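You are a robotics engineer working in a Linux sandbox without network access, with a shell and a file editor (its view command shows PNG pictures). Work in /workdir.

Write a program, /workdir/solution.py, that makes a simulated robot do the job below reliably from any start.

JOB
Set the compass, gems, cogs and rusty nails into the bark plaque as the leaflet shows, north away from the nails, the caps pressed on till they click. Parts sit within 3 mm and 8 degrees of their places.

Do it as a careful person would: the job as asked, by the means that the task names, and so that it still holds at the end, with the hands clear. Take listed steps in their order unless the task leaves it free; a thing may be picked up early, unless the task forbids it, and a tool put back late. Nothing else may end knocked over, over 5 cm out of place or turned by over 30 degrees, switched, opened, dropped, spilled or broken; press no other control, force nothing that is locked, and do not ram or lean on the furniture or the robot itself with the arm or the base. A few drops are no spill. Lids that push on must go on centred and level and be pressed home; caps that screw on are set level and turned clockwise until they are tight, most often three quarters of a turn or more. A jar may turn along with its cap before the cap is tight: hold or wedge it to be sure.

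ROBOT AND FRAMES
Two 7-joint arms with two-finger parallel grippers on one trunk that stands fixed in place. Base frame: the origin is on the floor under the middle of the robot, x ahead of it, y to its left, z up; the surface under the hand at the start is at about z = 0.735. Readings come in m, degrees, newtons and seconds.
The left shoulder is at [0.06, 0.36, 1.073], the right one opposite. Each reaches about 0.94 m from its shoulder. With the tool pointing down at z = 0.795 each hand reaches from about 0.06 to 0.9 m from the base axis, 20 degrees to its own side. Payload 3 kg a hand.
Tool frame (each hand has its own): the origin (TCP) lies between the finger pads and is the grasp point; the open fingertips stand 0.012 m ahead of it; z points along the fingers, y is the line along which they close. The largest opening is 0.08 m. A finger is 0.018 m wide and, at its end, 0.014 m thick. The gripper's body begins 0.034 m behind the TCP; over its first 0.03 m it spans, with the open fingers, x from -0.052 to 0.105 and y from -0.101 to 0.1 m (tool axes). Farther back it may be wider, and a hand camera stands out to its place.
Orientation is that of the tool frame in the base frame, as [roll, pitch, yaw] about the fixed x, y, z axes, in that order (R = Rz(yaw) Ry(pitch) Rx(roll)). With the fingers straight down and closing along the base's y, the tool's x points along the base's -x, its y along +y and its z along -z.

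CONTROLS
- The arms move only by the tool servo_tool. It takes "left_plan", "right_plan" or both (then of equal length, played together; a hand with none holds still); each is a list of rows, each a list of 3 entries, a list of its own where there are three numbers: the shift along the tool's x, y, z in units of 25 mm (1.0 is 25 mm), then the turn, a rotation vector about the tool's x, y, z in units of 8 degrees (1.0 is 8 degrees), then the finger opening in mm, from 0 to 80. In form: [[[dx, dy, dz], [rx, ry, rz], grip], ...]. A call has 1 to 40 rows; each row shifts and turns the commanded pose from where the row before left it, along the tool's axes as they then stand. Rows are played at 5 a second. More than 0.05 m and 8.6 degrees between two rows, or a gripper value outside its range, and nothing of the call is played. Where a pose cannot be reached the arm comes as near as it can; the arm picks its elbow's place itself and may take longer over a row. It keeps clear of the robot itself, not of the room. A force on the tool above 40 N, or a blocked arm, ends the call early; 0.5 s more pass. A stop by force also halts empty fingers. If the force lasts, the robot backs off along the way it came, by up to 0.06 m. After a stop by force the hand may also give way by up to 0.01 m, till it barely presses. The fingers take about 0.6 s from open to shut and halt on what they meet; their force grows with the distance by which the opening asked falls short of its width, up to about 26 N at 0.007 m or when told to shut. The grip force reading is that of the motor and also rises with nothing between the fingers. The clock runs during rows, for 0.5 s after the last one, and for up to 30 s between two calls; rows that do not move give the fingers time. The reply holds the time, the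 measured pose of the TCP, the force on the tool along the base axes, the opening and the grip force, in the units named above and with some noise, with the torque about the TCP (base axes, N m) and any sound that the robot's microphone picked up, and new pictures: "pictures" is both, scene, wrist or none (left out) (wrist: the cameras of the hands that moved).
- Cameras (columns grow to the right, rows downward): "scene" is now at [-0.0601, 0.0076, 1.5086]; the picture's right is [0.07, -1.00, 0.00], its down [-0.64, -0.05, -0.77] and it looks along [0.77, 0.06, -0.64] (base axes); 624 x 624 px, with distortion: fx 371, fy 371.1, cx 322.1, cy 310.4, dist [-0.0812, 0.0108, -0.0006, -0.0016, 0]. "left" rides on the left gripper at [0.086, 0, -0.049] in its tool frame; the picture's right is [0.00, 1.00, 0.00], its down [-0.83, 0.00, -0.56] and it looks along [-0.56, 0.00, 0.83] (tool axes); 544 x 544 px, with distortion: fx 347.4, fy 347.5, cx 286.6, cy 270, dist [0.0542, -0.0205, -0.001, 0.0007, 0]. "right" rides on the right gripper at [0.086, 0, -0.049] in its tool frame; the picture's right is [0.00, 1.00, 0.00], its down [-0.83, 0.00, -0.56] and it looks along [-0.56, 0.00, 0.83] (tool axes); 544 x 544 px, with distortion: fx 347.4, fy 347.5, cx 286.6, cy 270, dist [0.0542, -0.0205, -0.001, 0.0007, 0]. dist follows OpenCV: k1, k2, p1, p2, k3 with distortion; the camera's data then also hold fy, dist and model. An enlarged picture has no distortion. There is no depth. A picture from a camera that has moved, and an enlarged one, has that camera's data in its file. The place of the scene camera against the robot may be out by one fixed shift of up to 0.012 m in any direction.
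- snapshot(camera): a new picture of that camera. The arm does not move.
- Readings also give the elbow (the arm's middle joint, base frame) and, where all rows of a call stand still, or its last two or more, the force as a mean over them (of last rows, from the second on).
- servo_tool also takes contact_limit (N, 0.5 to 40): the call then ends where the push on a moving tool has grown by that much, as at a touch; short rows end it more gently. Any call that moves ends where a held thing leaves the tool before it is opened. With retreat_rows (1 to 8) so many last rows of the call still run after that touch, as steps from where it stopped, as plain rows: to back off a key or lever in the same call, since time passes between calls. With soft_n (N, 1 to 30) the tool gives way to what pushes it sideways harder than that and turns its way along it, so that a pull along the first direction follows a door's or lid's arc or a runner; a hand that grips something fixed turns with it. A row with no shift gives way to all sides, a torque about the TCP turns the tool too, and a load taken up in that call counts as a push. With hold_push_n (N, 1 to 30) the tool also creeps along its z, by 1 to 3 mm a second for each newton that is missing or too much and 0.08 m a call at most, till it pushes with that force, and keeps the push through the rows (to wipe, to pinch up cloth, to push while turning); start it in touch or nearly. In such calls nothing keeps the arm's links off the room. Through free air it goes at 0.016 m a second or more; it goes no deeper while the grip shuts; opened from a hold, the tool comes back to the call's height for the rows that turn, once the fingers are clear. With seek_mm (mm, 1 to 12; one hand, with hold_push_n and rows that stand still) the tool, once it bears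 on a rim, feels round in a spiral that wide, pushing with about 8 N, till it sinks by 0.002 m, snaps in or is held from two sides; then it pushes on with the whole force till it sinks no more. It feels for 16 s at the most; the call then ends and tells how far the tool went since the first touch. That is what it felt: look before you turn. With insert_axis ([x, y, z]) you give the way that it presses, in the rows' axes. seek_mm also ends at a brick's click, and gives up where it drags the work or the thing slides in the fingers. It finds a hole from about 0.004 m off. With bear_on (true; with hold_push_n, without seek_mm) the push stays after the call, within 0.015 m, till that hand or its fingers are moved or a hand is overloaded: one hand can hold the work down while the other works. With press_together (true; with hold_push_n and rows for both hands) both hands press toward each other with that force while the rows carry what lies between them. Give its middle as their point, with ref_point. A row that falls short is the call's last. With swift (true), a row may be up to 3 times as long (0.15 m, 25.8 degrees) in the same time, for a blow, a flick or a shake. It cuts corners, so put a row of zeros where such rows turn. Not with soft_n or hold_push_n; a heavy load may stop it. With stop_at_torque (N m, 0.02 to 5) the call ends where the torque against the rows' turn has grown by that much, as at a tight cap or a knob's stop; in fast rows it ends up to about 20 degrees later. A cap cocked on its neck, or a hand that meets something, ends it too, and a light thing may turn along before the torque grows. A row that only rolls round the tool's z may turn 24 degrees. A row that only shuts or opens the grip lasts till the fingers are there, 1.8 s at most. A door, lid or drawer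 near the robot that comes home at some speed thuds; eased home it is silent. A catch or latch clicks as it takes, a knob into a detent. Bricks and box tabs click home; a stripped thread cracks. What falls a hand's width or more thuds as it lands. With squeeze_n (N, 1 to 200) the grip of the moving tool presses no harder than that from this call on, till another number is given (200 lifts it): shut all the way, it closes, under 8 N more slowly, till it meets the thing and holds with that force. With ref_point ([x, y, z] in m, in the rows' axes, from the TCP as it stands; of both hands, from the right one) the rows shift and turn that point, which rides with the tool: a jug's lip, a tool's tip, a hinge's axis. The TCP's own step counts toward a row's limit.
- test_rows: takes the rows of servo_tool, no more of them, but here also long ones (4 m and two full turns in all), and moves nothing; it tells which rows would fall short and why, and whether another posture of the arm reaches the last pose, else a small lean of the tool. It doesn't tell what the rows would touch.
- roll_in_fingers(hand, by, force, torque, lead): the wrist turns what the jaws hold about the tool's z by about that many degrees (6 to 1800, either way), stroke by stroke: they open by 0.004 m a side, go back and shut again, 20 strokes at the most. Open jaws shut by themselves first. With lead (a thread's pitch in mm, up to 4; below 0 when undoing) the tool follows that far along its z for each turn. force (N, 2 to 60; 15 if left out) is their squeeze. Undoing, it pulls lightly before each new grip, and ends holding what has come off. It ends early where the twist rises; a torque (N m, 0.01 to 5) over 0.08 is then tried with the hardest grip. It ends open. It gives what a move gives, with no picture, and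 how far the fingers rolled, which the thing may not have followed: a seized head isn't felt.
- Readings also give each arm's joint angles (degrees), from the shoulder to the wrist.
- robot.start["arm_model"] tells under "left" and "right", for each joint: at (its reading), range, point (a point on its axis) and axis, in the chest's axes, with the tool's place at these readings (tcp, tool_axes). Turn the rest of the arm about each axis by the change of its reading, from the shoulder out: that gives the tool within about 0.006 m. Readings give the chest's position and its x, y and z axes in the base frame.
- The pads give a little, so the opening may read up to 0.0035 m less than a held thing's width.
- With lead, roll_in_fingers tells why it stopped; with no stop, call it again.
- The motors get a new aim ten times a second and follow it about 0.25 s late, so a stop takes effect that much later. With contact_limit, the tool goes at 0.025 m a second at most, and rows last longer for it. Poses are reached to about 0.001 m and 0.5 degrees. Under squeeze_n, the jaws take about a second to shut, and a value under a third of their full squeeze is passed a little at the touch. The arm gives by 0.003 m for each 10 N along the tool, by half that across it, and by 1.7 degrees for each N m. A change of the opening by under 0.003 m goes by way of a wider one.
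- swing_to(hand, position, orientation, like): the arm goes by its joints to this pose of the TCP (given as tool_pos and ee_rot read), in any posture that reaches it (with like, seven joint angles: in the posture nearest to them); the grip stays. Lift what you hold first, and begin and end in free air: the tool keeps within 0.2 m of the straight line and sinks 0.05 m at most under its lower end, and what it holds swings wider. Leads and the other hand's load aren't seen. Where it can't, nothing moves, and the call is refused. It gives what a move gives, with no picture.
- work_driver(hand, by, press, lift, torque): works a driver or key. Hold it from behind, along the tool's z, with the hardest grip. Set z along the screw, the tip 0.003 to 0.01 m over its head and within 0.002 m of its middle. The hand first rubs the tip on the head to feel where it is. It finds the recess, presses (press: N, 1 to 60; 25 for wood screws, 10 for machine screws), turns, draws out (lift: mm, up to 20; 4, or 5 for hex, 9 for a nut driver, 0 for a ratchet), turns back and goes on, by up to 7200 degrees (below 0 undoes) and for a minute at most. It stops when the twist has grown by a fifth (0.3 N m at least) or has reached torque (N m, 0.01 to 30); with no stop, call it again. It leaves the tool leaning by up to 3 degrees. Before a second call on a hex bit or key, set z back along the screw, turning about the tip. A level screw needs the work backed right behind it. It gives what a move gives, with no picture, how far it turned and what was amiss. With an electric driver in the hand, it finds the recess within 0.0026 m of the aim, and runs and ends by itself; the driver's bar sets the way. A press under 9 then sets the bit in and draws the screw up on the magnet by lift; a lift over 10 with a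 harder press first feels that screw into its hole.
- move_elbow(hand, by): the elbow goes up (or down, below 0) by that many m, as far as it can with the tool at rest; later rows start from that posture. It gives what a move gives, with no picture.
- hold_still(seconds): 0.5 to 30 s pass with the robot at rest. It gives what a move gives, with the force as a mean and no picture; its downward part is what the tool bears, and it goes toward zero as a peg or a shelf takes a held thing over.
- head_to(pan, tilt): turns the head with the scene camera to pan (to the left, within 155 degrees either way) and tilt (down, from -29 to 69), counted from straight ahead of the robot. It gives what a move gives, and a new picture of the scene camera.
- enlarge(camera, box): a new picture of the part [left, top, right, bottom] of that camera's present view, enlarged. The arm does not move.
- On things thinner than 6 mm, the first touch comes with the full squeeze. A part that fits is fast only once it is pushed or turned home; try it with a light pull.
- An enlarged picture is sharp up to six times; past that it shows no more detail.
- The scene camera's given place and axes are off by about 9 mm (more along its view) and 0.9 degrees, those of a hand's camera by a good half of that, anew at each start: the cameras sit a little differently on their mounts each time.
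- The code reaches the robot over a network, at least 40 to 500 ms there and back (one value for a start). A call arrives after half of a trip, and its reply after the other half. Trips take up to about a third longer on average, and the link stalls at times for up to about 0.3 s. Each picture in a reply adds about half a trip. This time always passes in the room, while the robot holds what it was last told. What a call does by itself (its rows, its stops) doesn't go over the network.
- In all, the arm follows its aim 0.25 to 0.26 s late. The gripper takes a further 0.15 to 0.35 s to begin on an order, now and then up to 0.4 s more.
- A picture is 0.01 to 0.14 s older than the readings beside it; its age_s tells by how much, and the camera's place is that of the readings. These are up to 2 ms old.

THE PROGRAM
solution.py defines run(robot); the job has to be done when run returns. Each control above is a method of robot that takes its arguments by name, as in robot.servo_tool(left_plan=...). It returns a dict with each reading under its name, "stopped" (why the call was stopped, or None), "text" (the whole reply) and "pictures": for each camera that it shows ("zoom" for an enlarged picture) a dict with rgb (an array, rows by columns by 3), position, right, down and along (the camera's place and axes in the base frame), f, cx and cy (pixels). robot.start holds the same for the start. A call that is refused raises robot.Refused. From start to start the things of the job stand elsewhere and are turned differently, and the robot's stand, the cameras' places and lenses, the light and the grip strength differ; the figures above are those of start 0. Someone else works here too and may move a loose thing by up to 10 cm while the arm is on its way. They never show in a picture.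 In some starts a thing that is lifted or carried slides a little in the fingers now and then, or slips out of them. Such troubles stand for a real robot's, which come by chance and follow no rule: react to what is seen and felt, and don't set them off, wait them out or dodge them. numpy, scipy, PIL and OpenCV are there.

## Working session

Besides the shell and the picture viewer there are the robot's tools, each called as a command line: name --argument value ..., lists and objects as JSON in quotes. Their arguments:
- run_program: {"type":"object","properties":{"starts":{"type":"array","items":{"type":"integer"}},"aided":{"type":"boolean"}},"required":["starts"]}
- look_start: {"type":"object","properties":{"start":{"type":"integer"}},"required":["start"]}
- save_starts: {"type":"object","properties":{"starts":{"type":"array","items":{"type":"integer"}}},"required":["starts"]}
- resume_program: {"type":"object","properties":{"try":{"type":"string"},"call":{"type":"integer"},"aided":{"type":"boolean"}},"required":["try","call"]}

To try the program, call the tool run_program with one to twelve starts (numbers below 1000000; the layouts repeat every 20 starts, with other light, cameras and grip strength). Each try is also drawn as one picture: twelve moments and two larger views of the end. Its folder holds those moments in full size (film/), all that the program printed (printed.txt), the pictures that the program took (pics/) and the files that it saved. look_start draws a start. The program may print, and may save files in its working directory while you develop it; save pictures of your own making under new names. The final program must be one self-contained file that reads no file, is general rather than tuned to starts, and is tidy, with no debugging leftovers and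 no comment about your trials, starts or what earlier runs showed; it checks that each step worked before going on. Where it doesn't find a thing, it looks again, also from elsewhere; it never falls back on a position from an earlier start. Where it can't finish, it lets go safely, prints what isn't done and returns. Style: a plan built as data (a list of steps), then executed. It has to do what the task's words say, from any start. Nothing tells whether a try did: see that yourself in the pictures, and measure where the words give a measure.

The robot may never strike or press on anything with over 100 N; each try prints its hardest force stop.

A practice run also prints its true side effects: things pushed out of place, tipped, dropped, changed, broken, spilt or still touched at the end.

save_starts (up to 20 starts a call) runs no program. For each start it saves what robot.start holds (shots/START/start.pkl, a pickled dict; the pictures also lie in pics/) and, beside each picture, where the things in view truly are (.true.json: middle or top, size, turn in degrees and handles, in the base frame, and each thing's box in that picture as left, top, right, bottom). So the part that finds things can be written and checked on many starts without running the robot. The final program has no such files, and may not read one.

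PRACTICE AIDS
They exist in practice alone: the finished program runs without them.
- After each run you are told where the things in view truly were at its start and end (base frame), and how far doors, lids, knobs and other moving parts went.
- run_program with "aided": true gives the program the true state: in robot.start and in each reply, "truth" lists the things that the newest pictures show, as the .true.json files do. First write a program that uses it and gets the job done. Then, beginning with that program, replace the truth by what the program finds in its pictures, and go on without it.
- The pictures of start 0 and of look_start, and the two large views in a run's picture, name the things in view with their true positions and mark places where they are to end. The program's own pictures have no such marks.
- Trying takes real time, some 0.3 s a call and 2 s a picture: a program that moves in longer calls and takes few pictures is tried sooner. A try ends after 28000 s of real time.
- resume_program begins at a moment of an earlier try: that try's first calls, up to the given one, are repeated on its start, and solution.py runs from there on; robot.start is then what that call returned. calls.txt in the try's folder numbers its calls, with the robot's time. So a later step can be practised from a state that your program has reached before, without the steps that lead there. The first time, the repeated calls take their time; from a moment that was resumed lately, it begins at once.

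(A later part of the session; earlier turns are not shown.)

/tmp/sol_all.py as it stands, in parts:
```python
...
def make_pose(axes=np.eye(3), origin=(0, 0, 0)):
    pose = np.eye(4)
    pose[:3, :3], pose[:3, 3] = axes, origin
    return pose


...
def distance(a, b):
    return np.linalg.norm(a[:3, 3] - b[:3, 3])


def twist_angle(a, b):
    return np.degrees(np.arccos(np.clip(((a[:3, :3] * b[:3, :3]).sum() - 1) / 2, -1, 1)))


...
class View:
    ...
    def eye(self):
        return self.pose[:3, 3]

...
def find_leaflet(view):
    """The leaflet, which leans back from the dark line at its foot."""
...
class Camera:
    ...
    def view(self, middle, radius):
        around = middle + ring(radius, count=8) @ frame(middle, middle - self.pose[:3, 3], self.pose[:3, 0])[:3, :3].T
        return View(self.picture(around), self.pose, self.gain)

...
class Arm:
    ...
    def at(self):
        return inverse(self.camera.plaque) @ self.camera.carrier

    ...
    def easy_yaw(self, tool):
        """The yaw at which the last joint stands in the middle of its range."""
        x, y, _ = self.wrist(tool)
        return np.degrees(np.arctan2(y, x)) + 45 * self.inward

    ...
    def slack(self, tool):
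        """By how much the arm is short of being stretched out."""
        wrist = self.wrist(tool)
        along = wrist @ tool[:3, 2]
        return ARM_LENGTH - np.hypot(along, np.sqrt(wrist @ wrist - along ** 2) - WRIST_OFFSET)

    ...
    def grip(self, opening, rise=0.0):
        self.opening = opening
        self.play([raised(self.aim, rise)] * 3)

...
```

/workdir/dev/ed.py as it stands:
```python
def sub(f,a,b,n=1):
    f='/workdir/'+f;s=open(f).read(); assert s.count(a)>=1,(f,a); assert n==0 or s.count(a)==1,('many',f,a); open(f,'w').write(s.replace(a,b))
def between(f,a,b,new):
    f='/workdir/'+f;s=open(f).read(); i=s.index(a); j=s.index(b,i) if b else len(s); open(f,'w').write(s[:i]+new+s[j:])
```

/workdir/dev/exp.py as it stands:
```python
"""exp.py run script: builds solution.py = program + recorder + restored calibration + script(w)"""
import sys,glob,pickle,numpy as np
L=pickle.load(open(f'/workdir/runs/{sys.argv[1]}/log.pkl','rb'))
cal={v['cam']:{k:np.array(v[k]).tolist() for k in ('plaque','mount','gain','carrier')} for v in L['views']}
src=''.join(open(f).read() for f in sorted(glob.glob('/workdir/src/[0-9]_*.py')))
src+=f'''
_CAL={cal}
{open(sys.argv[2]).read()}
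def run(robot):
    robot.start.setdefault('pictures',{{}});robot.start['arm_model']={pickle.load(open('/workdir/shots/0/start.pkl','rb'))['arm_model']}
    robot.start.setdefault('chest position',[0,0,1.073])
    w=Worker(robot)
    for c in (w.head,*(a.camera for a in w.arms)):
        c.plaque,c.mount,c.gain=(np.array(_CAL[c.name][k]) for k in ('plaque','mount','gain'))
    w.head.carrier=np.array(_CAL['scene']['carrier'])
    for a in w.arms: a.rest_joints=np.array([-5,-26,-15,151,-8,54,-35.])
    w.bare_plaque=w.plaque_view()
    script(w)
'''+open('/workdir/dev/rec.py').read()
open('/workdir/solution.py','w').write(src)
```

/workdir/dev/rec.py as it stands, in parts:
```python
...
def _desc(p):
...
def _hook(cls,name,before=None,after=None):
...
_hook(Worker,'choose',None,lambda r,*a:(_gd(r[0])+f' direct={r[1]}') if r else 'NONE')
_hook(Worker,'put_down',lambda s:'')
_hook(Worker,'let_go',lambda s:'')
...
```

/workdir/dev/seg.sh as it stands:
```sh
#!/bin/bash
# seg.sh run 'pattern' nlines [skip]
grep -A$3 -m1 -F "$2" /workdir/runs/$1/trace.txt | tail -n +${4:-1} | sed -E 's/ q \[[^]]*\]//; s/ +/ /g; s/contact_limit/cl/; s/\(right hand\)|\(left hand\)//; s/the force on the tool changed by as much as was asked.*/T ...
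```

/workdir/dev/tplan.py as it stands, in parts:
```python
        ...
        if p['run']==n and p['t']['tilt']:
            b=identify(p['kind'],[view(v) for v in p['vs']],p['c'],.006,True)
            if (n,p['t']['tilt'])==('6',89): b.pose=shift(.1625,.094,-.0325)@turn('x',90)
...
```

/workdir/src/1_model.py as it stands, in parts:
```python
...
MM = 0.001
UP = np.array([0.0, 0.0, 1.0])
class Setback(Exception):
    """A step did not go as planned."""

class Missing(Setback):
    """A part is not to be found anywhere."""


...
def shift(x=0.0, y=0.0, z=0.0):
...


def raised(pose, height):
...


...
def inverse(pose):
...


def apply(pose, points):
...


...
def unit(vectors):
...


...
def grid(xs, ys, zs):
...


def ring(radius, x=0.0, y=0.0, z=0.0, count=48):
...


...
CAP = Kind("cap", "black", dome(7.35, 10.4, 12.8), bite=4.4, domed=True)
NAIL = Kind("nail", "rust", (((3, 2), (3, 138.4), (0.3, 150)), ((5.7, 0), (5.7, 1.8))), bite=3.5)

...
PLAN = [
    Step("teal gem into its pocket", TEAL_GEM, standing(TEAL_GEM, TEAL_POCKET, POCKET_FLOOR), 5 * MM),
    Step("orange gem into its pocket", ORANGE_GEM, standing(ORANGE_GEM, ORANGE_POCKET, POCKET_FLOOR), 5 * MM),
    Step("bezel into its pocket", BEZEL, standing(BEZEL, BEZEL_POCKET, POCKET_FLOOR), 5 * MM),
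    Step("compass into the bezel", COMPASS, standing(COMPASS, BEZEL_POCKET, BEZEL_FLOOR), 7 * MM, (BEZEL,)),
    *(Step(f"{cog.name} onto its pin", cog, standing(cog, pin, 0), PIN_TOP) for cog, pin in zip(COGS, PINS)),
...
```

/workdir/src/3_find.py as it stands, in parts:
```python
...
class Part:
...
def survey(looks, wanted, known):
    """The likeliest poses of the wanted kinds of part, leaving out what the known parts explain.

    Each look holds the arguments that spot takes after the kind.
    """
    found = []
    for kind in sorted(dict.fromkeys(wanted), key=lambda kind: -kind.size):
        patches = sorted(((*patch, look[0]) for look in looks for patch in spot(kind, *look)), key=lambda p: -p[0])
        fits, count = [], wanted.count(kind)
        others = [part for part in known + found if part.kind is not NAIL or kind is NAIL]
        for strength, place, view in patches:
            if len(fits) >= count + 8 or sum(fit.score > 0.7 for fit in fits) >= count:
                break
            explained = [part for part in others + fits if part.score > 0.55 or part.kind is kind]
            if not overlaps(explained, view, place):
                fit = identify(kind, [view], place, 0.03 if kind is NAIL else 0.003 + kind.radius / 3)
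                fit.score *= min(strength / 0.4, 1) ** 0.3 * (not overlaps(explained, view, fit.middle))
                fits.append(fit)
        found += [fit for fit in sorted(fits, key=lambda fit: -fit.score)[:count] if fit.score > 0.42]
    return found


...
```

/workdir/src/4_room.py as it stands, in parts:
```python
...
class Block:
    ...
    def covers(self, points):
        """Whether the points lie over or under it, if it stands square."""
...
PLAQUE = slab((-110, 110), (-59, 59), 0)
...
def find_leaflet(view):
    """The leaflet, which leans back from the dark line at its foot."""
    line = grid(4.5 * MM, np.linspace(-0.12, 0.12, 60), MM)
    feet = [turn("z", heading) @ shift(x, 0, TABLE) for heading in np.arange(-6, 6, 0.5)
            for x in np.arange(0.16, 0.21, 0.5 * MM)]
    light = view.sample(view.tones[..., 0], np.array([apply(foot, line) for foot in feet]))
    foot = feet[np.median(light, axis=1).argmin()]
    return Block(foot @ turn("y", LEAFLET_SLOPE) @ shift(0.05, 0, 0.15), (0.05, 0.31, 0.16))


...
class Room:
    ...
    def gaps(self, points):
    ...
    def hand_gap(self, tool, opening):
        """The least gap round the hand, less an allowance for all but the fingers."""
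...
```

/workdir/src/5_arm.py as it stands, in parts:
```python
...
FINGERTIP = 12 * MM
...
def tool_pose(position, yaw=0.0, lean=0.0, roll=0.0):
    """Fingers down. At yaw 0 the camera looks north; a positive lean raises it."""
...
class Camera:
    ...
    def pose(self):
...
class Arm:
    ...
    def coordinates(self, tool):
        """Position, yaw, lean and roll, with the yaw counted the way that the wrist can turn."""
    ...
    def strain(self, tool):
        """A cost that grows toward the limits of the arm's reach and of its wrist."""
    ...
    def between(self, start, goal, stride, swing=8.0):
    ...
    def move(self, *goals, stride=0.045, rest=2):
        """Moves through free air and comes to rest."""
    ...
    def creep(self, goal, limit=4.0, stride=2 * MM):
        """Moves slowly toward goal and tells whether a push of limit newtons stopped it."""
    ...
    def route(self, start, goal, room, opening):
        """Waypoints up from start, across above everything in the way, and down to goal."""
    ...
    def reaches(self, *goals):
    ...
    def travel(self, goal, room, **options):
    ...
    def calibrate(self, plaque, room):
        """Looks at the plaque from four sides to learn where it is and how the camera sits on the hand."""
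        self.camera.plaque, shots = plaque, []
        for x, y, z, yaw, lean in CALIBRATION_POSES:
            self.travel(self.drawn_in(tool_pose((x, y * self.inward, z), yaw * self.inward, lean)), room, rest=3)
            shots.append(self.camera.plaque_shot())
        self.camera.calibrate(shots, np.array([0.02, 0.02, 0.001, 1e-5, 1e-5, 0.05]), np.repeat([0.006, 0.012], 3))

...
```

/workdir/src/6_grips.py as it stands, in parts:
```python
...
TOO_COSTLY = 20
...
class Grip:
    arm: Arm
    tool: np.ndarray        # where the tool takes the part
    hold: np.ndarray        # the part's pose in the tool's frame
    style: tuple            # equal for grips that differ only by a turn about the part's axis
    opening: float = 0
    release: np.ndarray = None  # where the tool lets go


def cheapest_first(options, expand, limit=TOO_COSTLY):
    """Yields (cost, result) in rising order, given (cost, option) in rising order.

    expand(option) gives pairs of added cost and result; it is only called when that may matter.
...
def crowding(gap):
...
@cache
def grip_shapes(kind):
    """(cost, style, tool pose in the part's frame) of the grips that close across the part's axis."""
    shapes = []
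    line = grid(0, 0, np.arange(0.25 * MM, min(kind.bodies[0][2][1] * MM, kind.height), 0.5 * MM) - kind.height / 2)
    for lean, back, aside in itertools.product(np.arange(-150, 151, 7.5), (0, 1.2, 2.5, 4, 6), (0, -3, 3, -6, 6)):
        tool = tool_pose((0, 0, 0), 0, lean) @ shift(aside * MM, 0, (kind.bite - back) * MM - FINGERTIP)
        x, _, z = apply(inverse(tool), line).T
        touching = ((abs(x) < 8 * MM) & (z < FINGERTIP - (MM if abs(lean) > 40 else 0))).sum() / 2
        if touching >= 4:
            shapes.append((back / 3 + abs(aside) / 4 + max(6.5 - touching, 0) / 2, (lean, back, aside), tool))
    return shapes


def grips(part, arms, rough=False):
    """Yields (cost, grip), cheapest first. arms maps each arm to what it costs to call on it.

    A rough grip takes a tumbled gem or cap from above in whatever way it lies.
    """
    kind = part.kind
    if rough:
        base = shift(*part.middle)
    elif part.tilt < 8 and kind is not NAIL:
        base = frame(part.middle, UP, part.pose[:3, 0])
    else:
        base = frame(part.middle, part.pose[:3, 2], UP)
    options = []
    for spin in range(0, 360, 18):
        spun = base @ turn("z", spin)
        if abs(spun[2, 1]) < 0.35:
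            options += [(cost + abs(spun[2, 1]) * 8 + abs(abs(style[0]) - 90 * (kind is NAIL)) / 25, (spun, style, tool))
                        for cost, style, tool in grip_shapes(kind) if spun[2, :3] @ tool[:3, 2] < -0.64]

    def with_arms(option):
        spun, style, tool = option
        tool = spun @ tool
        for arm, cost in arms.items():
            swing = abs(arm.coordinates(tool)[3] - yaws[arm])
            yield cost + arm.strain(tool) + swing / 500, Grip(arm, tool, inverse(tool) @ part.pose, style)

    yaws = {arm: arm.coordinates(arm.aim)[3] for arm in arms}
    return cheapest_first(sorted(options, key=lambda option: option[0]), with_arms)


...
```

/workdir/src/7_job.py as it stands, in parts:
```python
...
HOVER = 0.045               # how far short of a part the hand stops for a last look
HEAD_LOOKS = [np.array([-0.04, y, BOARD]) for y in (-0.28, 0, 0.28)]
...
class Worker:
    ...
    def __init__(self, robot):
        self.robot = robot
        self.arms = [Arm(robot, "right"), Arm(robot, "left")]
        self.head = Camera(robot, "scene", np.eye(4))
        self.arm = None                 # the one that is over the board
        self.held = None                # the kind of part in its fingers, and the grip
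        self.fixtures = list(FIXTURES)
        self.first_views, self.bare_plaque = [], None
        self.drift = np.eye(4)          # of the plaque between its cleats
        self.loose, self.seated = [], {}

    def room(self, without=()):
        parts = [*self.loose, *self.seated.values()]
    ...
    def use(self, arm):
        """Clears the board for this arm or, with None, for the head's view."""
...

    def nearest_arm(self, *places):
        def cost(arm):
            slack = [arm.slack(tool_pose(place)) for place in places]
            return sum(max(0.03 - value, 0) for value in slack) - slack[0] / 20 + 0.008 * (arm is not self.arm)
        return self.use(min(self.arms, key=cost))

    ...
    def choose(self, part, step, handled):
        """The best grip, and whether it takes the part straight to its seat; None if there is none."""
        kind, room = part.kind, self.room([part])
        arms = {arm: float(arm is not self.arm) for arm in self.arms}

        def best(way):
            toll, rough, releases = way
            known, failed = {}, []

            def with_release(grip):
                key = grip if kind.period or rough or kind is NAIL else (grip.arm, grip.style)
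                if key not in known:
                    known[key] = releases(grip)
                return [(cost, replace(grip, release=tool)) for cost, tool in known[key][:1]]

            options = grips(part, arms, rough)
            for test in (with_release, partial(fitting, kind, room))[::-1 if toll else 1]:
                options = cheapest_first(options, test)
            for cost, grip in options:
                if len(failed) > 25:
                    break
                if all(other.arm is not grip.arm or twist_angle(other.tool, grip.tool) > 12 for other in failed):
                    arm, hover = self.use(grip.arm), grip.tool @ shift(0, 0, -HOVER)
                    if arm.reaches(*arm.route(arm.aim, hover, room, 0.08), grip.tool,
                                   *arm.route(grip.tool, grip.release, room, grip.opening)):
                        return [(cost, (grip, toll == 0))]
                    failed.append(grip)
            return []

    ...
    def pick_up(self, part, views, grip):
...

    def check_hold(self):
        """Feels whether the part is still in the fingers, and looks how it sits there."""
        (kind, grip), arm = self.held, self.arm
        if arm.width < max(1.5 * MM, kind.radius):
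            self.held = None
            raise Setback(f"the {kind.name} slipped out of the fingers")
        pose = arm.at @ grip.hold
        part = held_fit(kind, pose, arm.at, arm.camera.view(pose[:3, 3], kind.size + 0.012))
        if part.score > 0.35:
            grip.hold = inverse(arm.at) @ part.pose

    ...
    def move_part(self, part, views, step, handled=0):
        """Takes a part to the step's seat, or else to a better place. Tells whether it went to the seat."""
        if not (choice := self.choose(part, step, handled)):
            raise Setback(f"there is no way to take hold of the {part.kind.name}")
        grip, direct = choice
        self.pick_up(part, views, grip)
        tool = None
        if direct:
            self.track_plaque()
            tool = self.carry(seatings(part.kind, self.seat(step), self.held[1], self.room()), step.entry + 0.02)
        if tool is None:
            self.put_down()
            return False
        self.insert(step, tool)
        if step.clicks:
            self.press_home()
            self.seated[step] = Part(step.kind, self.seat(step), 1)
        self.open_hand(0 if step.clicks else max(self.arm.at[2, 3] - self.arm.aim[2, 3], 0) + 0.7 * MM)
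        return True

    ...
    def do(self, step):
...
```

```bash
cd /workdir/dev && python3 - <<'E'
from ed import *
sub('src/4_room.py','line = grid(4.5 * MM,','line = grid(3 * MM,')
sub('src/5_arm.py','np.array([0.02, 0.02, 0.001, 1e-5, 1e-5, 0.05])','np.array([0.02, 0.02, 2e-4, 1e-5, 1e-5, 0.05])')
sub('src/1_model.py','(((3, 2), (3, 138.4), (0.3, 150)),','(((2.9, 1.8), (3, 2), (3, 138.4), (0.3, 150)),')
between('src/6_grips.py','@cache\ndef grip_shapes','def grips(','''@cache
def grip_shapes(kind):
    """(cost, style, tool pose in the part's frame) of the grips that close across the part's axis."""
    shoulder = kind.bodies[0][2][1] * MM
    line, shapes = grid(0, 0, np.arange(0.25 * MM, shoulder, 0.5 * MM) - kind.height / 2), []
    places = [(aside, 0) for aside in (0, -3, 3, -6, 6)]
    if kind is NAIL:
        places = [(0, along) for along in (0, -15, 15, -30, 30, -45, 45, -55, 55, -61, 61, 66)]
    for lean, back, (aside, along) in itertools.product(np.arange(-150, 151, 7.5), (0, 1.2, 2.5, 4, 6), places):
        tool = tool_pose((0, 0, along * MM), 0, lean) @ shift(aside * MM, 0, (kind.bite - back) * MM - FINGERTIP)
        x, _, z = apply(inverse(tool), line).T
        touching = ((abs(x) < 8 * MM) & (z < FINGERTIP - (MM if abs(lean) > 40 else 0))).sum() / 2
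        if touching >= 4:
            cost = back / 3 + abs(aside) / 4 + abs(along) / 25 + max(6.5 - touching, 0) / 2
            shapes.append((cost, (lean, back, aside + along), tool))
    return shapes


''')
open('/workdir/src/6_grips.py','a').write('''

def shoves(part, arms, room):
    """Yields (arm, start, end) for shut fingers to push a cornered part to where it can be gripped."""
    kind = part.kind
    shell = apply(part.pose, np.vstack(kind.shells)) - part.middle
    ways = np.outer((1, -1), unit(part.pose[:3, 2] * (1, 1, 0))) if kind is NAIL else ring(1, count=16)
    for length, way in itertools.product((0.01, 0.025, 0.05, 0.08), ways):
        track = part.middle + np.outer(np.linspace(0.3, 1, 8), way * length)
        if kind is not NAIL and room.gaps(track).min() < 0.6 * kind.radius:
            continue
        options = []
        for yaw, lean, depth in itertools.product(range(0, 360, 90), (0, -15, 15, 22.5, 30), (2 * MM, -1.5 * MM)):
            tool = tool_pose((0, 0, 0), np.degrees(np.arctan2(way[1], way[0])) + yaw, lean)
            tips = apply(tool, grid((-9, 9), (-14, 14), (6, 12)) * MM)
            tool[:3, 3] = (part.middle + way * ((shell @ way).min() - (tips @ way).max())
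                           - UP * (depth + tips[:, 2].min()) - np.cross(UP, way) * (tips.mean(0) @ np.cross(UP, way)))
            path = [shift(*way * run) @ tool for run in np.linspace(-3 * MM, length, 8)]
            cost = abs(lean) / 20 + (depth < 0) + crowding(min(room.hand_gap(pose, 0) for pose in path))
            options += [(cost + toll + arm.strain(path[0]), arm, path[0], path[-1]) for arm, toll in arms.items()]
        options = sorted((option for option in options if option[0] < TOO_COSTLY), key=lambda option: option[0])
        moved = Part(kind, shift(*way * length) @ part.pose)
        if options and any(cheapest_first(grips(moved, arms, kind.domed), partial(fitting, kind, room), 7)):
            yield from (option[1:] for option in options[:3])
''')
sub('src/3_find.py','''if fit.score > 0.42]
    return found
''','''if fit.score > 0.42]
    return sorted(found, key=lambda part: not PLAQUE.covers(part.middle))
''')
sub('src/1_model.py','''class Missing(Setback):
    """A part is not to be found anywhere."""''','''class DeadEnd(Setback):
    """Trying again at once would not help."""''')
sub('src/7_job.py','Missing','DeadEnd',0)
sub('src/7_job.py','''            raise Setback(f"there is no way to take hold of the {part.kind.name}")
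''','''            self.shove(part)
            return False
''')
sub('src/7_job.py','''    def check_hold(self):''','''    def shove(self, part):
        """Pushes a part out of a place where the fingers cannot close on it."""
        room = self.room([part])
        for arm, start, end in itertools.islice(shoves(part, self.tolls(), room), 12):
            if self.use(arm).reaches(*arm.route(arm.aim, raised(start, HOVER), room, 0.08), start, end):
                break
        else:
            raise DeadEnd(f"there is no way to take hold of the {part.kind.name}")
        arm.opening = 0
        arm.travel(raised(start, HOVER), self.room())
        if not (arm.creep(raised(start, 0.015), 4, 5 * MM) or arm.creep(start, 4, 3 * MM)):
            arm.creep(end, 3)
            part.pose = shift(*(arm.at - start)[:3, 3]) @ part.pose
        arm.move(raised(arm.aim, HOVER), stride=0.01)

    def check_hold(self):''')
sub('src/7_job.py','''        kind, room = part.kind, self.room([part])
        arms = {arm: float(arm is not self.arm) for arm in self.arms}
''','''        kind, room, arms = part.kind, self.room([part]), self.tolls()
''')
sub('src/7_job.py','''    def nearest_arm(self''','''    def tolls(self):
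        """What it costs to call on each arm."""
        return {arm: float(arm is not self.arm) for arm in self.arms}

    def nearest_arm(self''')
sub('dev/tplan.py',',.006,True)',',.006)')
sub('dev/rec.py',"_hook(Worker,'put_down'","_hook(Worker,'shove',lambda s,p:'',lambda r,s,p:_desc(p))\n_hook(Worker,'put_down'")
E
python3 t4.py | tail -6; cat > t4c.py <<'E'
from t4 import *
w.arm=w.arms[1];w.loose=[b]
def show(p):
    t0=time.time();c=w.choose(p,PLAN[9] if p.kind is CAP else PLAN[10],0);print('choose',c and (c[0].arm.side,c[0].arm.coordinates(c[0].tool),c[0].style,c[1]),time.time()-t0)
    t0=time.time()
    for a,s,e in itertools.islice(shoves(p,w.tolls(),w.room([p])),4): print('  ',a.side,a.coordinates(s)*[1000,1000,1000,1,1,1],(e-s)[:3,3]*1000,round(time.time()-t0,1))
show(b)
for off in (-10,-3,0,3,6,9,14,30):
    print(off);show(Part(NAIL,shift(0,off*MM)@PLAN[10].seat))
E
python3 t4c.py
```

```text
2.1 5.7 left [-180.    22.5    0. ] (22.5, 4.0, 0.0) 0.005 [ 9.  25.5 12. ] [191.41 -56.14 -28.87]
1.5 5.4 left [-180.   30.    0.] (30.0, 4.0, 3.0) 0.017 [ 9.  25.5 12. ] [193.54 -56.14 -26.29]
1.3 4.6 left [-180.    22.5    0. ] (22.5, 2.5, 0.0) 0.005 [ 9.  25.5 12. ] [191.99 -56.14 -30.26]
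1.0 4.4 left [-180.    22.5    0. ] (22.5, 1.2, -3.0) 0.006 [-52. -18. -45.] [111.54 -12.64  -3.29]
0.9 6.8 left [-180.    22.5    0. ] (22.5, 4.0, 3.0) 0.003 [ 9.  25.5 12. ] [194.18 -56.14 -27.72]
0.7 5.0 left [-180.    22.5    0. ] (22.5, 2.5, -3.0) 0.007 [-52. -18. -45.] [111.05 -12.64  -2.09]
[189.44  -4.96 -40.  ] [[ 0.87  0.03  0.5 ]
 [-0.02  1.   -0.01]
 [-0.5   0.    0.87]]
[182.94 -30.64 -31.94] [-0.34 -0.79 -0.51]
choose ('left', array([   0.18,   -0.03,   -0.02, -180.  ,   22.5 ,    0.  ]), (np.float64(22.5), 2.5, 0), False) 4.281760215759277
   left [ 179.5    -4.08  -19.41 -180.     22.5     0.  ] [  0. -53.   0.] 14.2
   left [ 179.5    -4.08  -15.91 -180.     22.5     0.  ] [  0. -53.   0.] 14.2
   left [ 179.5    -4.08  -19.41 -180.     22.5     0.  ] [ -0. -83.   0.] 16.6
   left [ 179.5    -4.08  -15.91 -180.     22.5     0.  ] [ -0. -83.   0.] 16.6
-10
choose ('left', array([ -0.07,  -0.07,   0.01, -90.  ,   0.  ,   0.  ]), (np.float64(-90.0), 0, 61), True) 1.426187515258789
   left [-71.   74.   13.5 -90.    0.    0. ] [  0. -13.   0.] 0.5
   left [-71.   79.   13.5   0.    0.    0. ] [  0. -13.   0.] 0.5
   left [ -71.    79.    13.5 -180.     0.     0. ] [  0. -13.   0.] 0.5
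   left [ -71. -100.   10.  -90.    0.    0.] [ 0. 13.  0.] 3.0
-3
choose ('left', array([ -0.07,  -0.07,   0.01, -90.  ,   0.  ,   0.  ]), (np.float64(-90.0), 0, 66), True) 1.8240587711334229
   left [-71.    83.8   11.92 -90.   -15.     0.  ] [  0. -13.   0.] 0.4
   left [-71.   81.   13.5 -90.    0.    0. ] [  0. -13.   0.] 0.4
   left [-71.   86.   13.5   0.    0.    0. ] [  0. -13.   0.] 0.4
   left [-71. -93.  10. -90.   0.   0.] [ 0. 13.  0.] 1.7
0
choose ('left', array([ -0.07,  -0.07,   0.01, -90.  ,   0.  ,   0.  ]), (np.float64(-90.0), 0, 66), True) 10.105761051177979
   left [-71.  84.  10. -90.   0.   0.] [  0. -13.   0.] 0.3
   left [-71.    86.8   11.92 -90.   -15.     0.  ] [  0. -13.   0.] 0.3
   left [-71.  89.  10.   0.   0.   0.] [  0. -13.   0.] 0.3
   left [-71. -90.  10. -90.   0.   0.] [ 0. 13.  0.] 1.3
3
choose ('left', array([ -0.07,   0.06,   0.01, -90.  , -15.  ,   0.  ]), (np.float64(-105.0), 2.5, -61), True) 10.51231598854065
   left [-71.  87.  10. -90.   0.   0.] [  0. -13.   0.] 0.9
   left [-71.  92.  10.   0.   0.   0.] [  0. -13.   0.] 0.9
   left [ -71.   92.   10. -180.    0.    0.] [  0. -13.   0.] 0.9
   left [-71. -87.  10. -90.   0.   0.] [ 0. 13.  0.] 1.7
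6
choose ('left', array([ -0.07,   0.07,   0.01, -90.  , -22.5 ,   0.  ]), (np.float64(-112.5), 2.5, -61), True) 9.609494686126709
   left [-71.  90.  10. -90.   0.   0.] [  0. -13.   0.] 1.0
   left [-71.  95.  10.   0.   0.   0.] [  0. -13.   0.] 1.0
   left [ -71.   95.   10. -180.    0.    0.] [  0. -13.   0.] 1.0
   left [-71.   -86.8   11.92 -90.    15.     0.  ] [ 0. 13.  0.] 1.6
9
choose ('left', array([ -0.07,   0.07,   0.01, -90.  , -15.  ,   0.  ]), (np.float64(-105.0), 2.5, -61), True) 4.008295297622681
   left [-71.  93.  10. -90.   0.   0.] [  0. -13.   0.] 1.9
   left [-71.  98.  10.  -0.   0.   0.] [  0. -13.   0.] 1.9
   left [ -71.   98.   10. -180.    0.    0.] [  0. -13.   0.] 1.9
   left [-71.   -83.8   11.92 -90.    15.     0.  ] [ 0. 13.  0.] 2.5
14
choose ('left', array([ -0.07,   0.07,   0.01, -90.  ,   0.  ,   0.  ]), (np.float64(-90.0), 0, -61), True) 1.6134042739868164
   left [-71.  98.  10. -90.   0.   0.] [  0. -13.   0.] 2.3
   left [-71. 103.  10.  -0.   0.   0.] [  0. -13.   0.] 2.3
   left [ -71.  103.   10. -180.    0.    0.] [  0. -13.   0.] 2.3
   left [-71.  -76.   13.5 -90.    0.    0. ] [ 0. 13.  0.] 2.9
30
choose ('left', array([ -0.07,   0.07,   0.01, -90.  ,   0.  ,   0.  ]), (np.float64(-90.0), 0, -45), True) 0.8949766159057617
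   left [-71. 114.  10. -90.   0.   0.] [  0. -13.   0.] 0.6
   left [-71. 119.  10.   0.   0.   0.] [  0. -13.   0.] 0.6
   left [ -71.  119.   10. -180.    0.    0.] [  0. -13.   0.] 0.6
   left [-71.  -60.   13.5 -90.    0.    0. ] [ 0. 13.  0.] 0.8
```

```bash
cd /workdir/dev && python3 - <<'E'
from ed import *
sub('src/7_job.py','''                if all(other.arm is not grip.arm or twist_angle(other.tool, grip.tool) > 12 for other in failed):
''','''                if not any(grip.resembles(other) for other in failed + self.failed_grips):
''')
sub('src/6_grips.py','''  # where the tool lets go
''','''  # where the tool lets go

    def resembles(self, other):
        near = distance(self.tool, other.tool) < 0.013 and twist_angle(self.tool, other.tool) < 12
        return near and self.arm is other.arm
''')
sub('src/7_job.py','''        self.loose, self.seated = [], {}
''','''        self.loose, self.seated = [], {}
        self.failed_grips = []
''')
sub('src/7_job.py','''        self.pick_up(part, views, grip)
''','''        self.failed_grips.append(grip)
        self.pick_up(part, views, grip)
        self.failed_grips.clear()
''')
E
cat > e_cap.py <<'E'
def script(w):
    w.arm=w.arms[0] if w.arms[0].at[2,3]<.2 else w.arms[1]
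    w.use(None)
    w.first_views=[w.head.view(p,.19) for p in HEAD_LOOKS]
    w.fixtures.append(find_leaflet(w.first_views[1]))
    for st in PLAN[:9]: w.seated[st]=Part(st.kind,st.seat,1)
    w.do(PLAN[9]);print(PLAN[9] in w.seated)
E
python3 exp.py 012_start4 e_cap.py
```

```text
(no output)
```

resume_program --try "012_start4" --call 346 --aided true

```text
start 4: the program ran to its end; ended at 552 s after 35 calls; force stops 0; side effects: none; picture: runs/015_start4/film.png
truly, at the start (base frame, m): brass bezel middle [0.587, -0.141, 0.759], turned 176.0 degrees; large compass middle [0.762, -0.055, 0.761], turned 81.0 degrees; teal resin gem middle [0.591, 0.211, 0.762], turned -163.0 degrees; orange resin gem middle [0.561, 0.169, 0.762], turned 142.0 degrees; large brass cog middle [0.489, 0.02, 0.739], turned -106.0 degrees; medium copper cog middle [0.792, -0.206, 0.757], turned -155.0 degrees; small steel cog middle [0.68, -0.079, 0.757], turned -171.0 degrees; long rusty nail middle [0.652, 0.275, 0.768], turned -90.0 degrees; long rusty nail middle [0.7, 0.275, 0.768], turned -90.0 degrees; long rusty nail middle [0.748, 0.275, 0.768], turned -90.0 degrees; black dome cap middle [0.854, 0.044, 0.743], turned 162.0 degrees; black dome cap middle [0.704, 0.162, 0.76], turned -60.0 degrees; blue work t-shirt middle [0.679, 0.602, 0.785], its own corners (two of the hem, then the upper outer ends) [[0.636, 0.503, 0.741], [0.654, 0.535, 0.74], [0.719, 0.505, 0.769], [0.704, 0.505, 0.743]], the middle of its top edge [0.7, 0.66, 0.818], 12% lying open; bark plaque middle [0.672, 0.075, 0.772], turned -90.0 degrees; washing basket middle [0.685, 0.605, 0.777], turned -180.0 degrees; plaque work board middle [0.677, 0.075, 0.751], turned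 -90.0 degrees
truly, at the end (base frame, m): brass bezel middle [0.744, 0.062, 0.776], turned 175.0 degrees; large compass middle [0.744, 0.061, 0.784], turned -90.0 degrees; teal resin gem middle [0.729, 0.111, 0.779], turned -154.0 degrees; orange resin gem middle [0.699, 0.033, 0.779], turned 139.0 degrees; large brass cog middle [0.68, 0.102, 0.779], turned -90.0 degrees; medium copper cog middle [0.67, 0.063, 0.779], turned -90.0 degrees; small steel cog middle [0.655, 0.036, 0.779], turned 150.0 degrees; long rusty nail middle [0.652, 0.275, 0.768], turned -90.0 degrees; long rusty nail middle [0.7, 0.275, 0.768], turned -90.0 degrees; long rusty nail middle [0.748, 0.275, 0.768], turned -90.0 degrees; black dome cap middle [0.854, 0.044, 0.743], turned 162.0 degrees; bark plaque middle [0.672, 0.075, 0.772], turned -90.0 degrees; plaque work board middle [0.677, 0.075, 0.751], turned -90.0 degrees; plaque leaflet middle [0.958, 0.052, 0.868], turned -91.0 degrees; folded blue t-shirt middle [0.714, -0.474, 0.764], turned -89.0 degrees; folded blue t-shirt middle [0.731, -0.469, 0.744], turned -91.0 degrees
cap onto the pin of the small cog: there is no way to take hold of the cap
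False
```

```bash
cd /workdir; dev/seg.sh 015_start4 'attempt' 60 | cut -c1-330; grep -m2 'test_rows' runs/015_start4/trace.txt
```

```text
> attempt ======== cap onto the pin of the small cog #0 t=0 call=7
< survey 
 nail [-20. 201.4 -7. ] T1 yaw-89 s0.85
 nail [ 28. 201.1 -7. ] T1 yaw-89 s0.85
 nail [ 72.4 199.4 -4. ] T1 yaw-89 s0.82
 cap [181.6 -31. -31.7] T122 yaw-122 s0.71 [4.5s z6]
 . 503.7 l se 18 {} [0.8227, 0.0545, 0.8165] [179.9, 11.8, 160.0] w 0.0798 F [-0.9, 0.3, 0.4]
 id cap [182.6 -30.9 -31.8] T121 yaw-110 s0.82 | err [0.6 0.1 0.2] T118 yaw162.0 [0.9s z7]
 . test_rows left hand would fall short: row 3, 4, 5, 6, 7, 8 (row 3: the arm is stretched; short by 0.003 m and 7.0 degrees; another posture of the arm reaches the last pose)
 . 507.4 l se 8 {} [0.8183, 0.1054, 0.8492] [-180.0, 11.7, 119.9] w 0.0798 F [0.0, 1.0, 0.0]
 id cap [183.6 -31.3 -32.6] T121 yaw-109 s0.75 | err [ 1.6 -0.3 -0.6] T118 yaw162.0 [1.3s z8]
 . test_rows left hand would fall short: row 3, 4, 5, 6 (row 3: the arm is stretched; short by 0.004 m and 7.0 degrees; another posture of the arm reaches the last pose)
 . test_rows left hand would fall short: row 3, 4, 5, 6, 7 (row 3: the arm is stretched; short by 0.004 m and 5.0 degrees; another posture of the arm reaches the last pose)
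 . 512.7 l se 13 {} [0.7895, 0.0188, 0.8481] [179.9, 12.1, -160.1] w 0.0798 F [0.4, 0.6, -0.6]
 id cap [183. -30.3 -31.5] T116 yaw-122 s0.77 | err [1. 0.7 0.5] T118 yaw162.0 [0.4s z9]
 id cap [184.4 -28.9 -31.4] T28 yaw-41 s0.71 | err [2.4 2.1 0.6] T118 yaw162.0 [0.7s z9]
 id cap [183.2 -30.9 -32.1] T115 yaw-122 s0.61 | err [ 1.2 0.1 -0.1] T118 yaw162.0 [2.4s z9]
 . test_rows left hand would fall short: row 4, 5, 6, 7, 8 (row 4: the arm is stretched; short by 0.007 m and 21.0 degrees; another posture of the arm reaches the last pose)
< choose NONE [5.5s z9]
> shove 
 . test_rows left hand would fall short: row 4, 5, 6, 7, 8, 9, 10, 11 (row 4: the arm is stretched; short by 0.007 m and 15.0 degrees; another posture of the arm reaches the last pose)
 . test_rows left hand would fall short: row 4, 5, 6, 7, 8, 9, 10, 11 (row 4: the arm is stretched; short by 0.007 m and 15.0 degrees; another posture of the arm reaches the last pose)
 . test_rows left hand would fall short: row 4, 5, 6, 7, 8, 9, 10, 11 (row 4: the arm is stretched; short by 0.007 m and 15.0 degrees; another posture of the arm reaches the last pose)
 . test_rows left hand would fall short: row 4, 5, 6, 7, 8, 9, 10, 11 (row 4: the arm is stretched; short by 0.007 m and 15.0 degrees; another posture of the arm reaches the last pose)
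 . test_rows left hand would fall short: row 4, 5, 6, 7, 8, 9, 10, 11 (row 4: the arm is stretched; short by 0.007 m and 15.0 degrees; another posture of the arm reaches the last pose)
 . test_rows left hand would fall short: row 4, 5, 6, 7, 8, 9, 10, 11 (row 4: the arm is stretched; short by 0.007 m and 15.0 degrees; another posture of the arm reaches the last pose)
 . test_rows left hand would fall short: row 4, 5, 6, 7, 8, 9, 10, 14 (row 4: the arm is stretched; short by 0.002 m and 3.0 degrees; no clear posture reaches the last pose from here)
 . test_rows left hand would fall short: row 4, 5, 6, 7, 8, 9, 10, 14 (row 4: the arm is stretched; short by 0.002 m and 3.0 degrees; no clear posture reaches the last pose from here)
 . test_rows left hand would fall short: row 4, 5, 6, 7, 8, 9, 10 (row 4: the arm is stretched; short by 0.005 m and 10.0 degrees; another posture of the arm reaches the last pose)
 . test_rows left hand would fall short: row 4, 5, 6, 7, 8, 9, 10, 11 (row 4: the arm is stretched; short by 0.007 m and 15.0 degrees; another posture of the arm reaches the last pose)
 . test_rows left hand would fall short: row 4, 5, 6, 7, 8, 9, 10, 11 (row 4: the arm is stretched; short by 0.007 m and 15.0 degrees; another posture of the arm reaches the last pose)
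 . test_rows left hand would fall short: row 4, 5, 6, 7, 8, 9, 10, 14 (row 4: the arm is stretched; short by 0.005 m and 10.0 degrees; no clear posture reaches the last pose from here)
! shove there is no way to take hold of the cap
! attempt there is no way to take hold of the cap
END t 512.7 cpu 45.379290881 zooms 10
   . test_rows left hand would fall short: row 3, 4, 5, 6, 7, 8 (row 3: the arm is stretched; short by 0.003 m and 7.0 degrees; another posture of the arm reaches the last pose)
   . test_rows left hand would fall short: row 3, 4, 5, 6 (row 3: the arm is stretched; short by 0.004 m and 7.0 degrees; another posture of the arm reaches the last pose)
```

```bash
cd /workdir/dev; grep -o ' q \[[^]]*\]' ../runs/015_start4/trace.txt | tr '\n' ' '; echo; grep ' l se' ../runs/014_start4/trace.txt | sed -E 's/ w .* q / q /' | cut -c1-130 | head -12; cat > ik.py <<'E'
from t4 import *
from scipy.optimize import least_squares
S=w.robot.start
def fk(side,q):
    M=S['arm_model'][side];T=np.eye(4)
    for a,p,ax,qq in zip(M['at'],M['point'],M['axis'],q):
        R=make_pose(Rotation.from_rotvec(unit(np.array(ax))*np.radians(qq-a)).as_matrix());T=T@shift(*p)@R@shift(*-np.array(p))
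    return shift(*S['chest position'])@T@make_pose(np.array(M['tool_axes']).T,M['tcp'])
def ik(side,goal,q0):
    M=S['arm_model'][side];lo,hi=np.array(M['range']).T
    def res(q):
        T=fk(side,q);return np.r_[(T-goal)[:3,3]*1000,Rotation.from_matrix(T[:3,:3]@goal[:3,:3].T).as_rotvec(degrees=True)*3,(q-q0)*.01]
    r=least_squares(res,np.clip(q0,lo+.1,hi-.1),bounds=(lo,hi));return r.x.round(),np.linalg.norm(r.fun[:6]).round(2)
if __name__=='__main__':
    print(S['arm_model']['left']['range']);a=w.arms[1]
    for lean in (15,22.5,26,30):
      for z in (-.022,.02,.05):
        t=tool_pose((.179,-.031,z),180,lean);print(lean,z,round(a.slack(t),3),a.coordinates(t)[3]-a.easy_yaw(t),*ik('left',a.camera.plaque@t,np.array([-20,70,0,50,0,40,-150.])))
E
python3 ik.py
```

```text
 q [15, 66, 13, 55, -15, 48, 8]  q [2, 61, 25, 63, -16, 51, -37]  q [26, 60, 0, 60, -12, 52, 53] 
   . 499.1 l se 24 {} [0.8491, 0.1845, 0.8492] [-179.7, -9.9, 0.1] q [-1, 62, 24, 60, -29, 53, -155]
   . 503.9 l se 35 {'contact_limit': 3} [0.8498, 0.1849, 0.7951] [-179.7, -10.3, -0.4] q [0, 68, 22, 58, -30, 49, -155] stopped in
   . 506.2 l se 8 {} [0.8391, 0.1848, 0.845] [-179.7, -9.9, -0.4] q [-2, 60, 24, 65, -29, 51, -154]
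   . 507.8 l se 5 {} [0.8261, 0.1853, 0.8045] [-179.6, -20.1, -0.4] q [-1, 57, 18, 78, -37, 30, -144]
   . 512.8 l se 22 {'contact_limit': 3} [0.847, 0.1854, 0.7525] [-179.6, -20.4, -0.3] q [1, 68, 17, 67, -37, 30, -146] stopped in 
   . 515.0 l se 8 {} [0.8363, 0.1851, 0.8023] [-179.6, -20.4, -0.3] q [-1, 59, 18, 75, -37, 31, -145]
   . 516.3 l se 3 {} [0.8203, 0.1854, 0.8029] [-179.6, -26.4, -0.2] q [1, 55, 13, 84, -43, 20, -136]
   . 521.4 l se 22 {'contact_limit': 3} [0.8464, 0.1855, 0.7501] [-179.7, -26.3, -0.3] q [2, 66, 13, 71, -42, 21, -139] stopped in
   . 523.6 l se 8 {} [0.8364, 0.1854, 0.7994] [-179.6, -26.3, -0.3] q [1, 58, 14, 79, -42, 22, -138]
   . 525.5 l se 6 {} [0.8158, 0.1156, 0.8008] [-179.8, -30.4, -0.2] q [10, 57, 8, 80, -47, 18, -125]
   . 529.4 l se 21 {'contact_limit': 3} [0.8379, 0.1159, 0.7625] [-179.9, -30.4, -0.2] q [10, 66, 9, 70, -46, 20, -129] stopped in
   . 531.7 l se 8 {} [0.8277, 0.1154, 0.8125] [-179.8, -30.4, -0.2] q [9, 58, 10, 78, -46, 21, -128]
[189.44  -4.96 -40.  ] [[ 0.87  0.03  0.5 ]
 [-0.02  1.   -0.01]
 [-0.5   0.    0.87]]
[182.94 -30.64 -31.94] [-0.34 -0.79 -0.51]
[[-164.0, 164.0], [-99.0, 99.0], [-164.0, 164.0], [6.0, 174.0], [-164.0, 164.0], [-33.0, 179.0], [-209.0, 119.0]]
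15 -0.022 -0.012 -111.96750035372081 [  24.   87.   -6.   27.   -0.   51. -155.] 8.53
15 0.02 -0.005 -111.96750035372081 [  24.   83.   -5.   27.   -1.   55. -155.] 3.16
15 0.05 -0.001 -111.96750035372081 [  24.   81.   -3.   27.   -3.   58. -155.] 0.58
22.5 -0.022 0.005 -111.22942463157426 [  23.   81.   -0.   40.  -13.   39. -148.] 0.0
22.5 0.02 0.013 -111.22942463157426 [  22.   73.    1.   48.  -15.   39. -148.] 0.0
22.5 0.05 0.017 -111.22942463157426 [  22.   69.    2.   52.  -16.   39. -148.] 0.0
26 -0.022 0.011 -110.88288875637922 [  24.   78.   -2.   47.  -16.   32. -145.] 0.0
26 0.02 0.02 -110.88288875637922 [  23.   71.   -1.   54.  -17.   32. -145.] 0.0
26 0.05 0.025 -110.88288875637922 [  23.   67.   -0.   57.  -18.   34. -145.] 0.0
30 -0.022 0.017 -110.48814846460293 [  25.   76.   -5.   52.  -17.   25. -141.] 0.0
30 0.02 0.027 -110.48814846460293 [  25.   69.   -4.   58.  -19.   26. -141.] 0.0
30 0.05 0.032 -110.48814846460293 [  24.   65.   -3.   61.  -19.   27. -141.] 0.0
```

```bash
cd /workdir/dev && python3 - <<'E'
from ed import *
between('src/5_arm.py','        for height, back in ((0.05, 0)','        return [pose for pose, end','''        margin = min(0.015, room.hand_gap(start, opening), room.hand_gap(goal, opening)) - MM
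        slack = min(0.008, self.slack(start), self.slack(goal)) - MM
        for height, back in ((0.05, 0), (0.08, 0), (0.08, 0.03), (0.13, 0), (0.13, 0.05), (0.18, 0.08), (0.24, 0.1)):
            over = [shift(-back, 0, max(height - pose[2, 3], 0)) @ pose for pose in (start, goal)]
            if all(self.slack(pose) > slack and room.hand_gap(pose, opening) > margin
                   for pose in self.between(*over, 0.02)):
                break
''')
E
python3 exp.py 012_start4 e_cap.py
```

```text
(no output)
```

resume_program --try "012_start4" --call 346 --aided true

```text
start 4: the program ran to its end; ended at 772 s after 167 calls; force stops 0; side effects: none; picture: runs/016_start4/film.png
truly, at the start (base frame, m): brass bezel middle [0.587, -0.141, 0.759], turned 176.0 degrees; large compass middle [0.762, -0.055, 0.761], turned 81.0 degrees; teal resin gem middle [0.591, 0.211, 0.762], turned -163.0 degrees; orange resin gem middle [0.561, 0.169, 0.762], turned 142.0 degrees; large brass cog middle [0.489, 0.02, 0.739], turned -106.0 degrees; medium copper cog middle [0.792, -0.206, 0.757], turned -155.0 degrees; small steel cog middle [0.68, -0.079, 0.757], turned -171.0 degrees; long rusty nail middle [0.652, 0.275, 0.768], turned -90.0 degrees; long rusty nail middle [0.7, 0.275, 0.768], turned -90.0 degrees; long rusty nail middle [0.748, 0.275, 0.768], turned -90.0 degrees; black dome cap middle [0.854, 0.044, 0.743], turned 162.0 degrees; black dome cap middle [0.704, 0.162, 0.76], turned -60.0 degrees; blue work t-shirt middle [0.679, 0.602, 0.785], its own corners (two of the hem, then the upper outer ends) [[0.636, 0.503, 0.741], [0.654, 0.535, 0.74], [0.719, 0.505, 0.769], [0.704, 0.505, 0.743]], the middle of its top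 edge [0.7, 0.66, 0.818], 12% lying open; bark plaque middle [0.672, 0.075, 0.772], turned -90.0 degrees; washing basket middle [0.685, 0.605, 0.777], turned -180.0 degrees; plaque work board middle [0.677, 0.075, 0.751], turned -90.0 degrees
truly, at the end (base frame, m): brass bezel middle [0.744, 0.062, 0.776], turned 175.0 degrees; large compass middle [0.744, 0.062, 0.784], turned -90.0 degrees; teal resin gem middle [0.729, 0.111, 0.779], turned -154.0 degrees; orange resin gem middle [0.699, 0.034, 0.779], turned 139.0 degrees; large brass cog middle [0.68, 0.102, 0.779], turned -90.0 degrees; medium copper cog middle [0.67, 0.064, 0.779], turned -90.0 degrees; small steel cog middle [0.654, 0.037, 0.779], turned 149.0 degrees; long rusty nail middle [0.652, 0.275, 0.768], turned -90.0 degrees; long rusty nail middle [0.7, 0.275, 0.768], turned -90.0 degrees; long rusty nail middle [0.748, 0.275, 0.768], turned -90.0 degrees; black dome cap middle [0.67, 0.063, 0.79], turned -53.0 degrees; black dome cap middle [0.654, 0.036, 0.79], turned -137.0 degrees; black dome cap middle [0.68, 0.103, 0.79], turned -48.0 degrees; bark plaque middle [0.671, 0.075, 0.772], turned -90.0 degrees; plaque work board middle [0.677, 0.075, 0.751], turned -90.0 degrees; plaque leaflet middle [0.964, 0.052, 0.868], turned -91.0 degrees
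True
```

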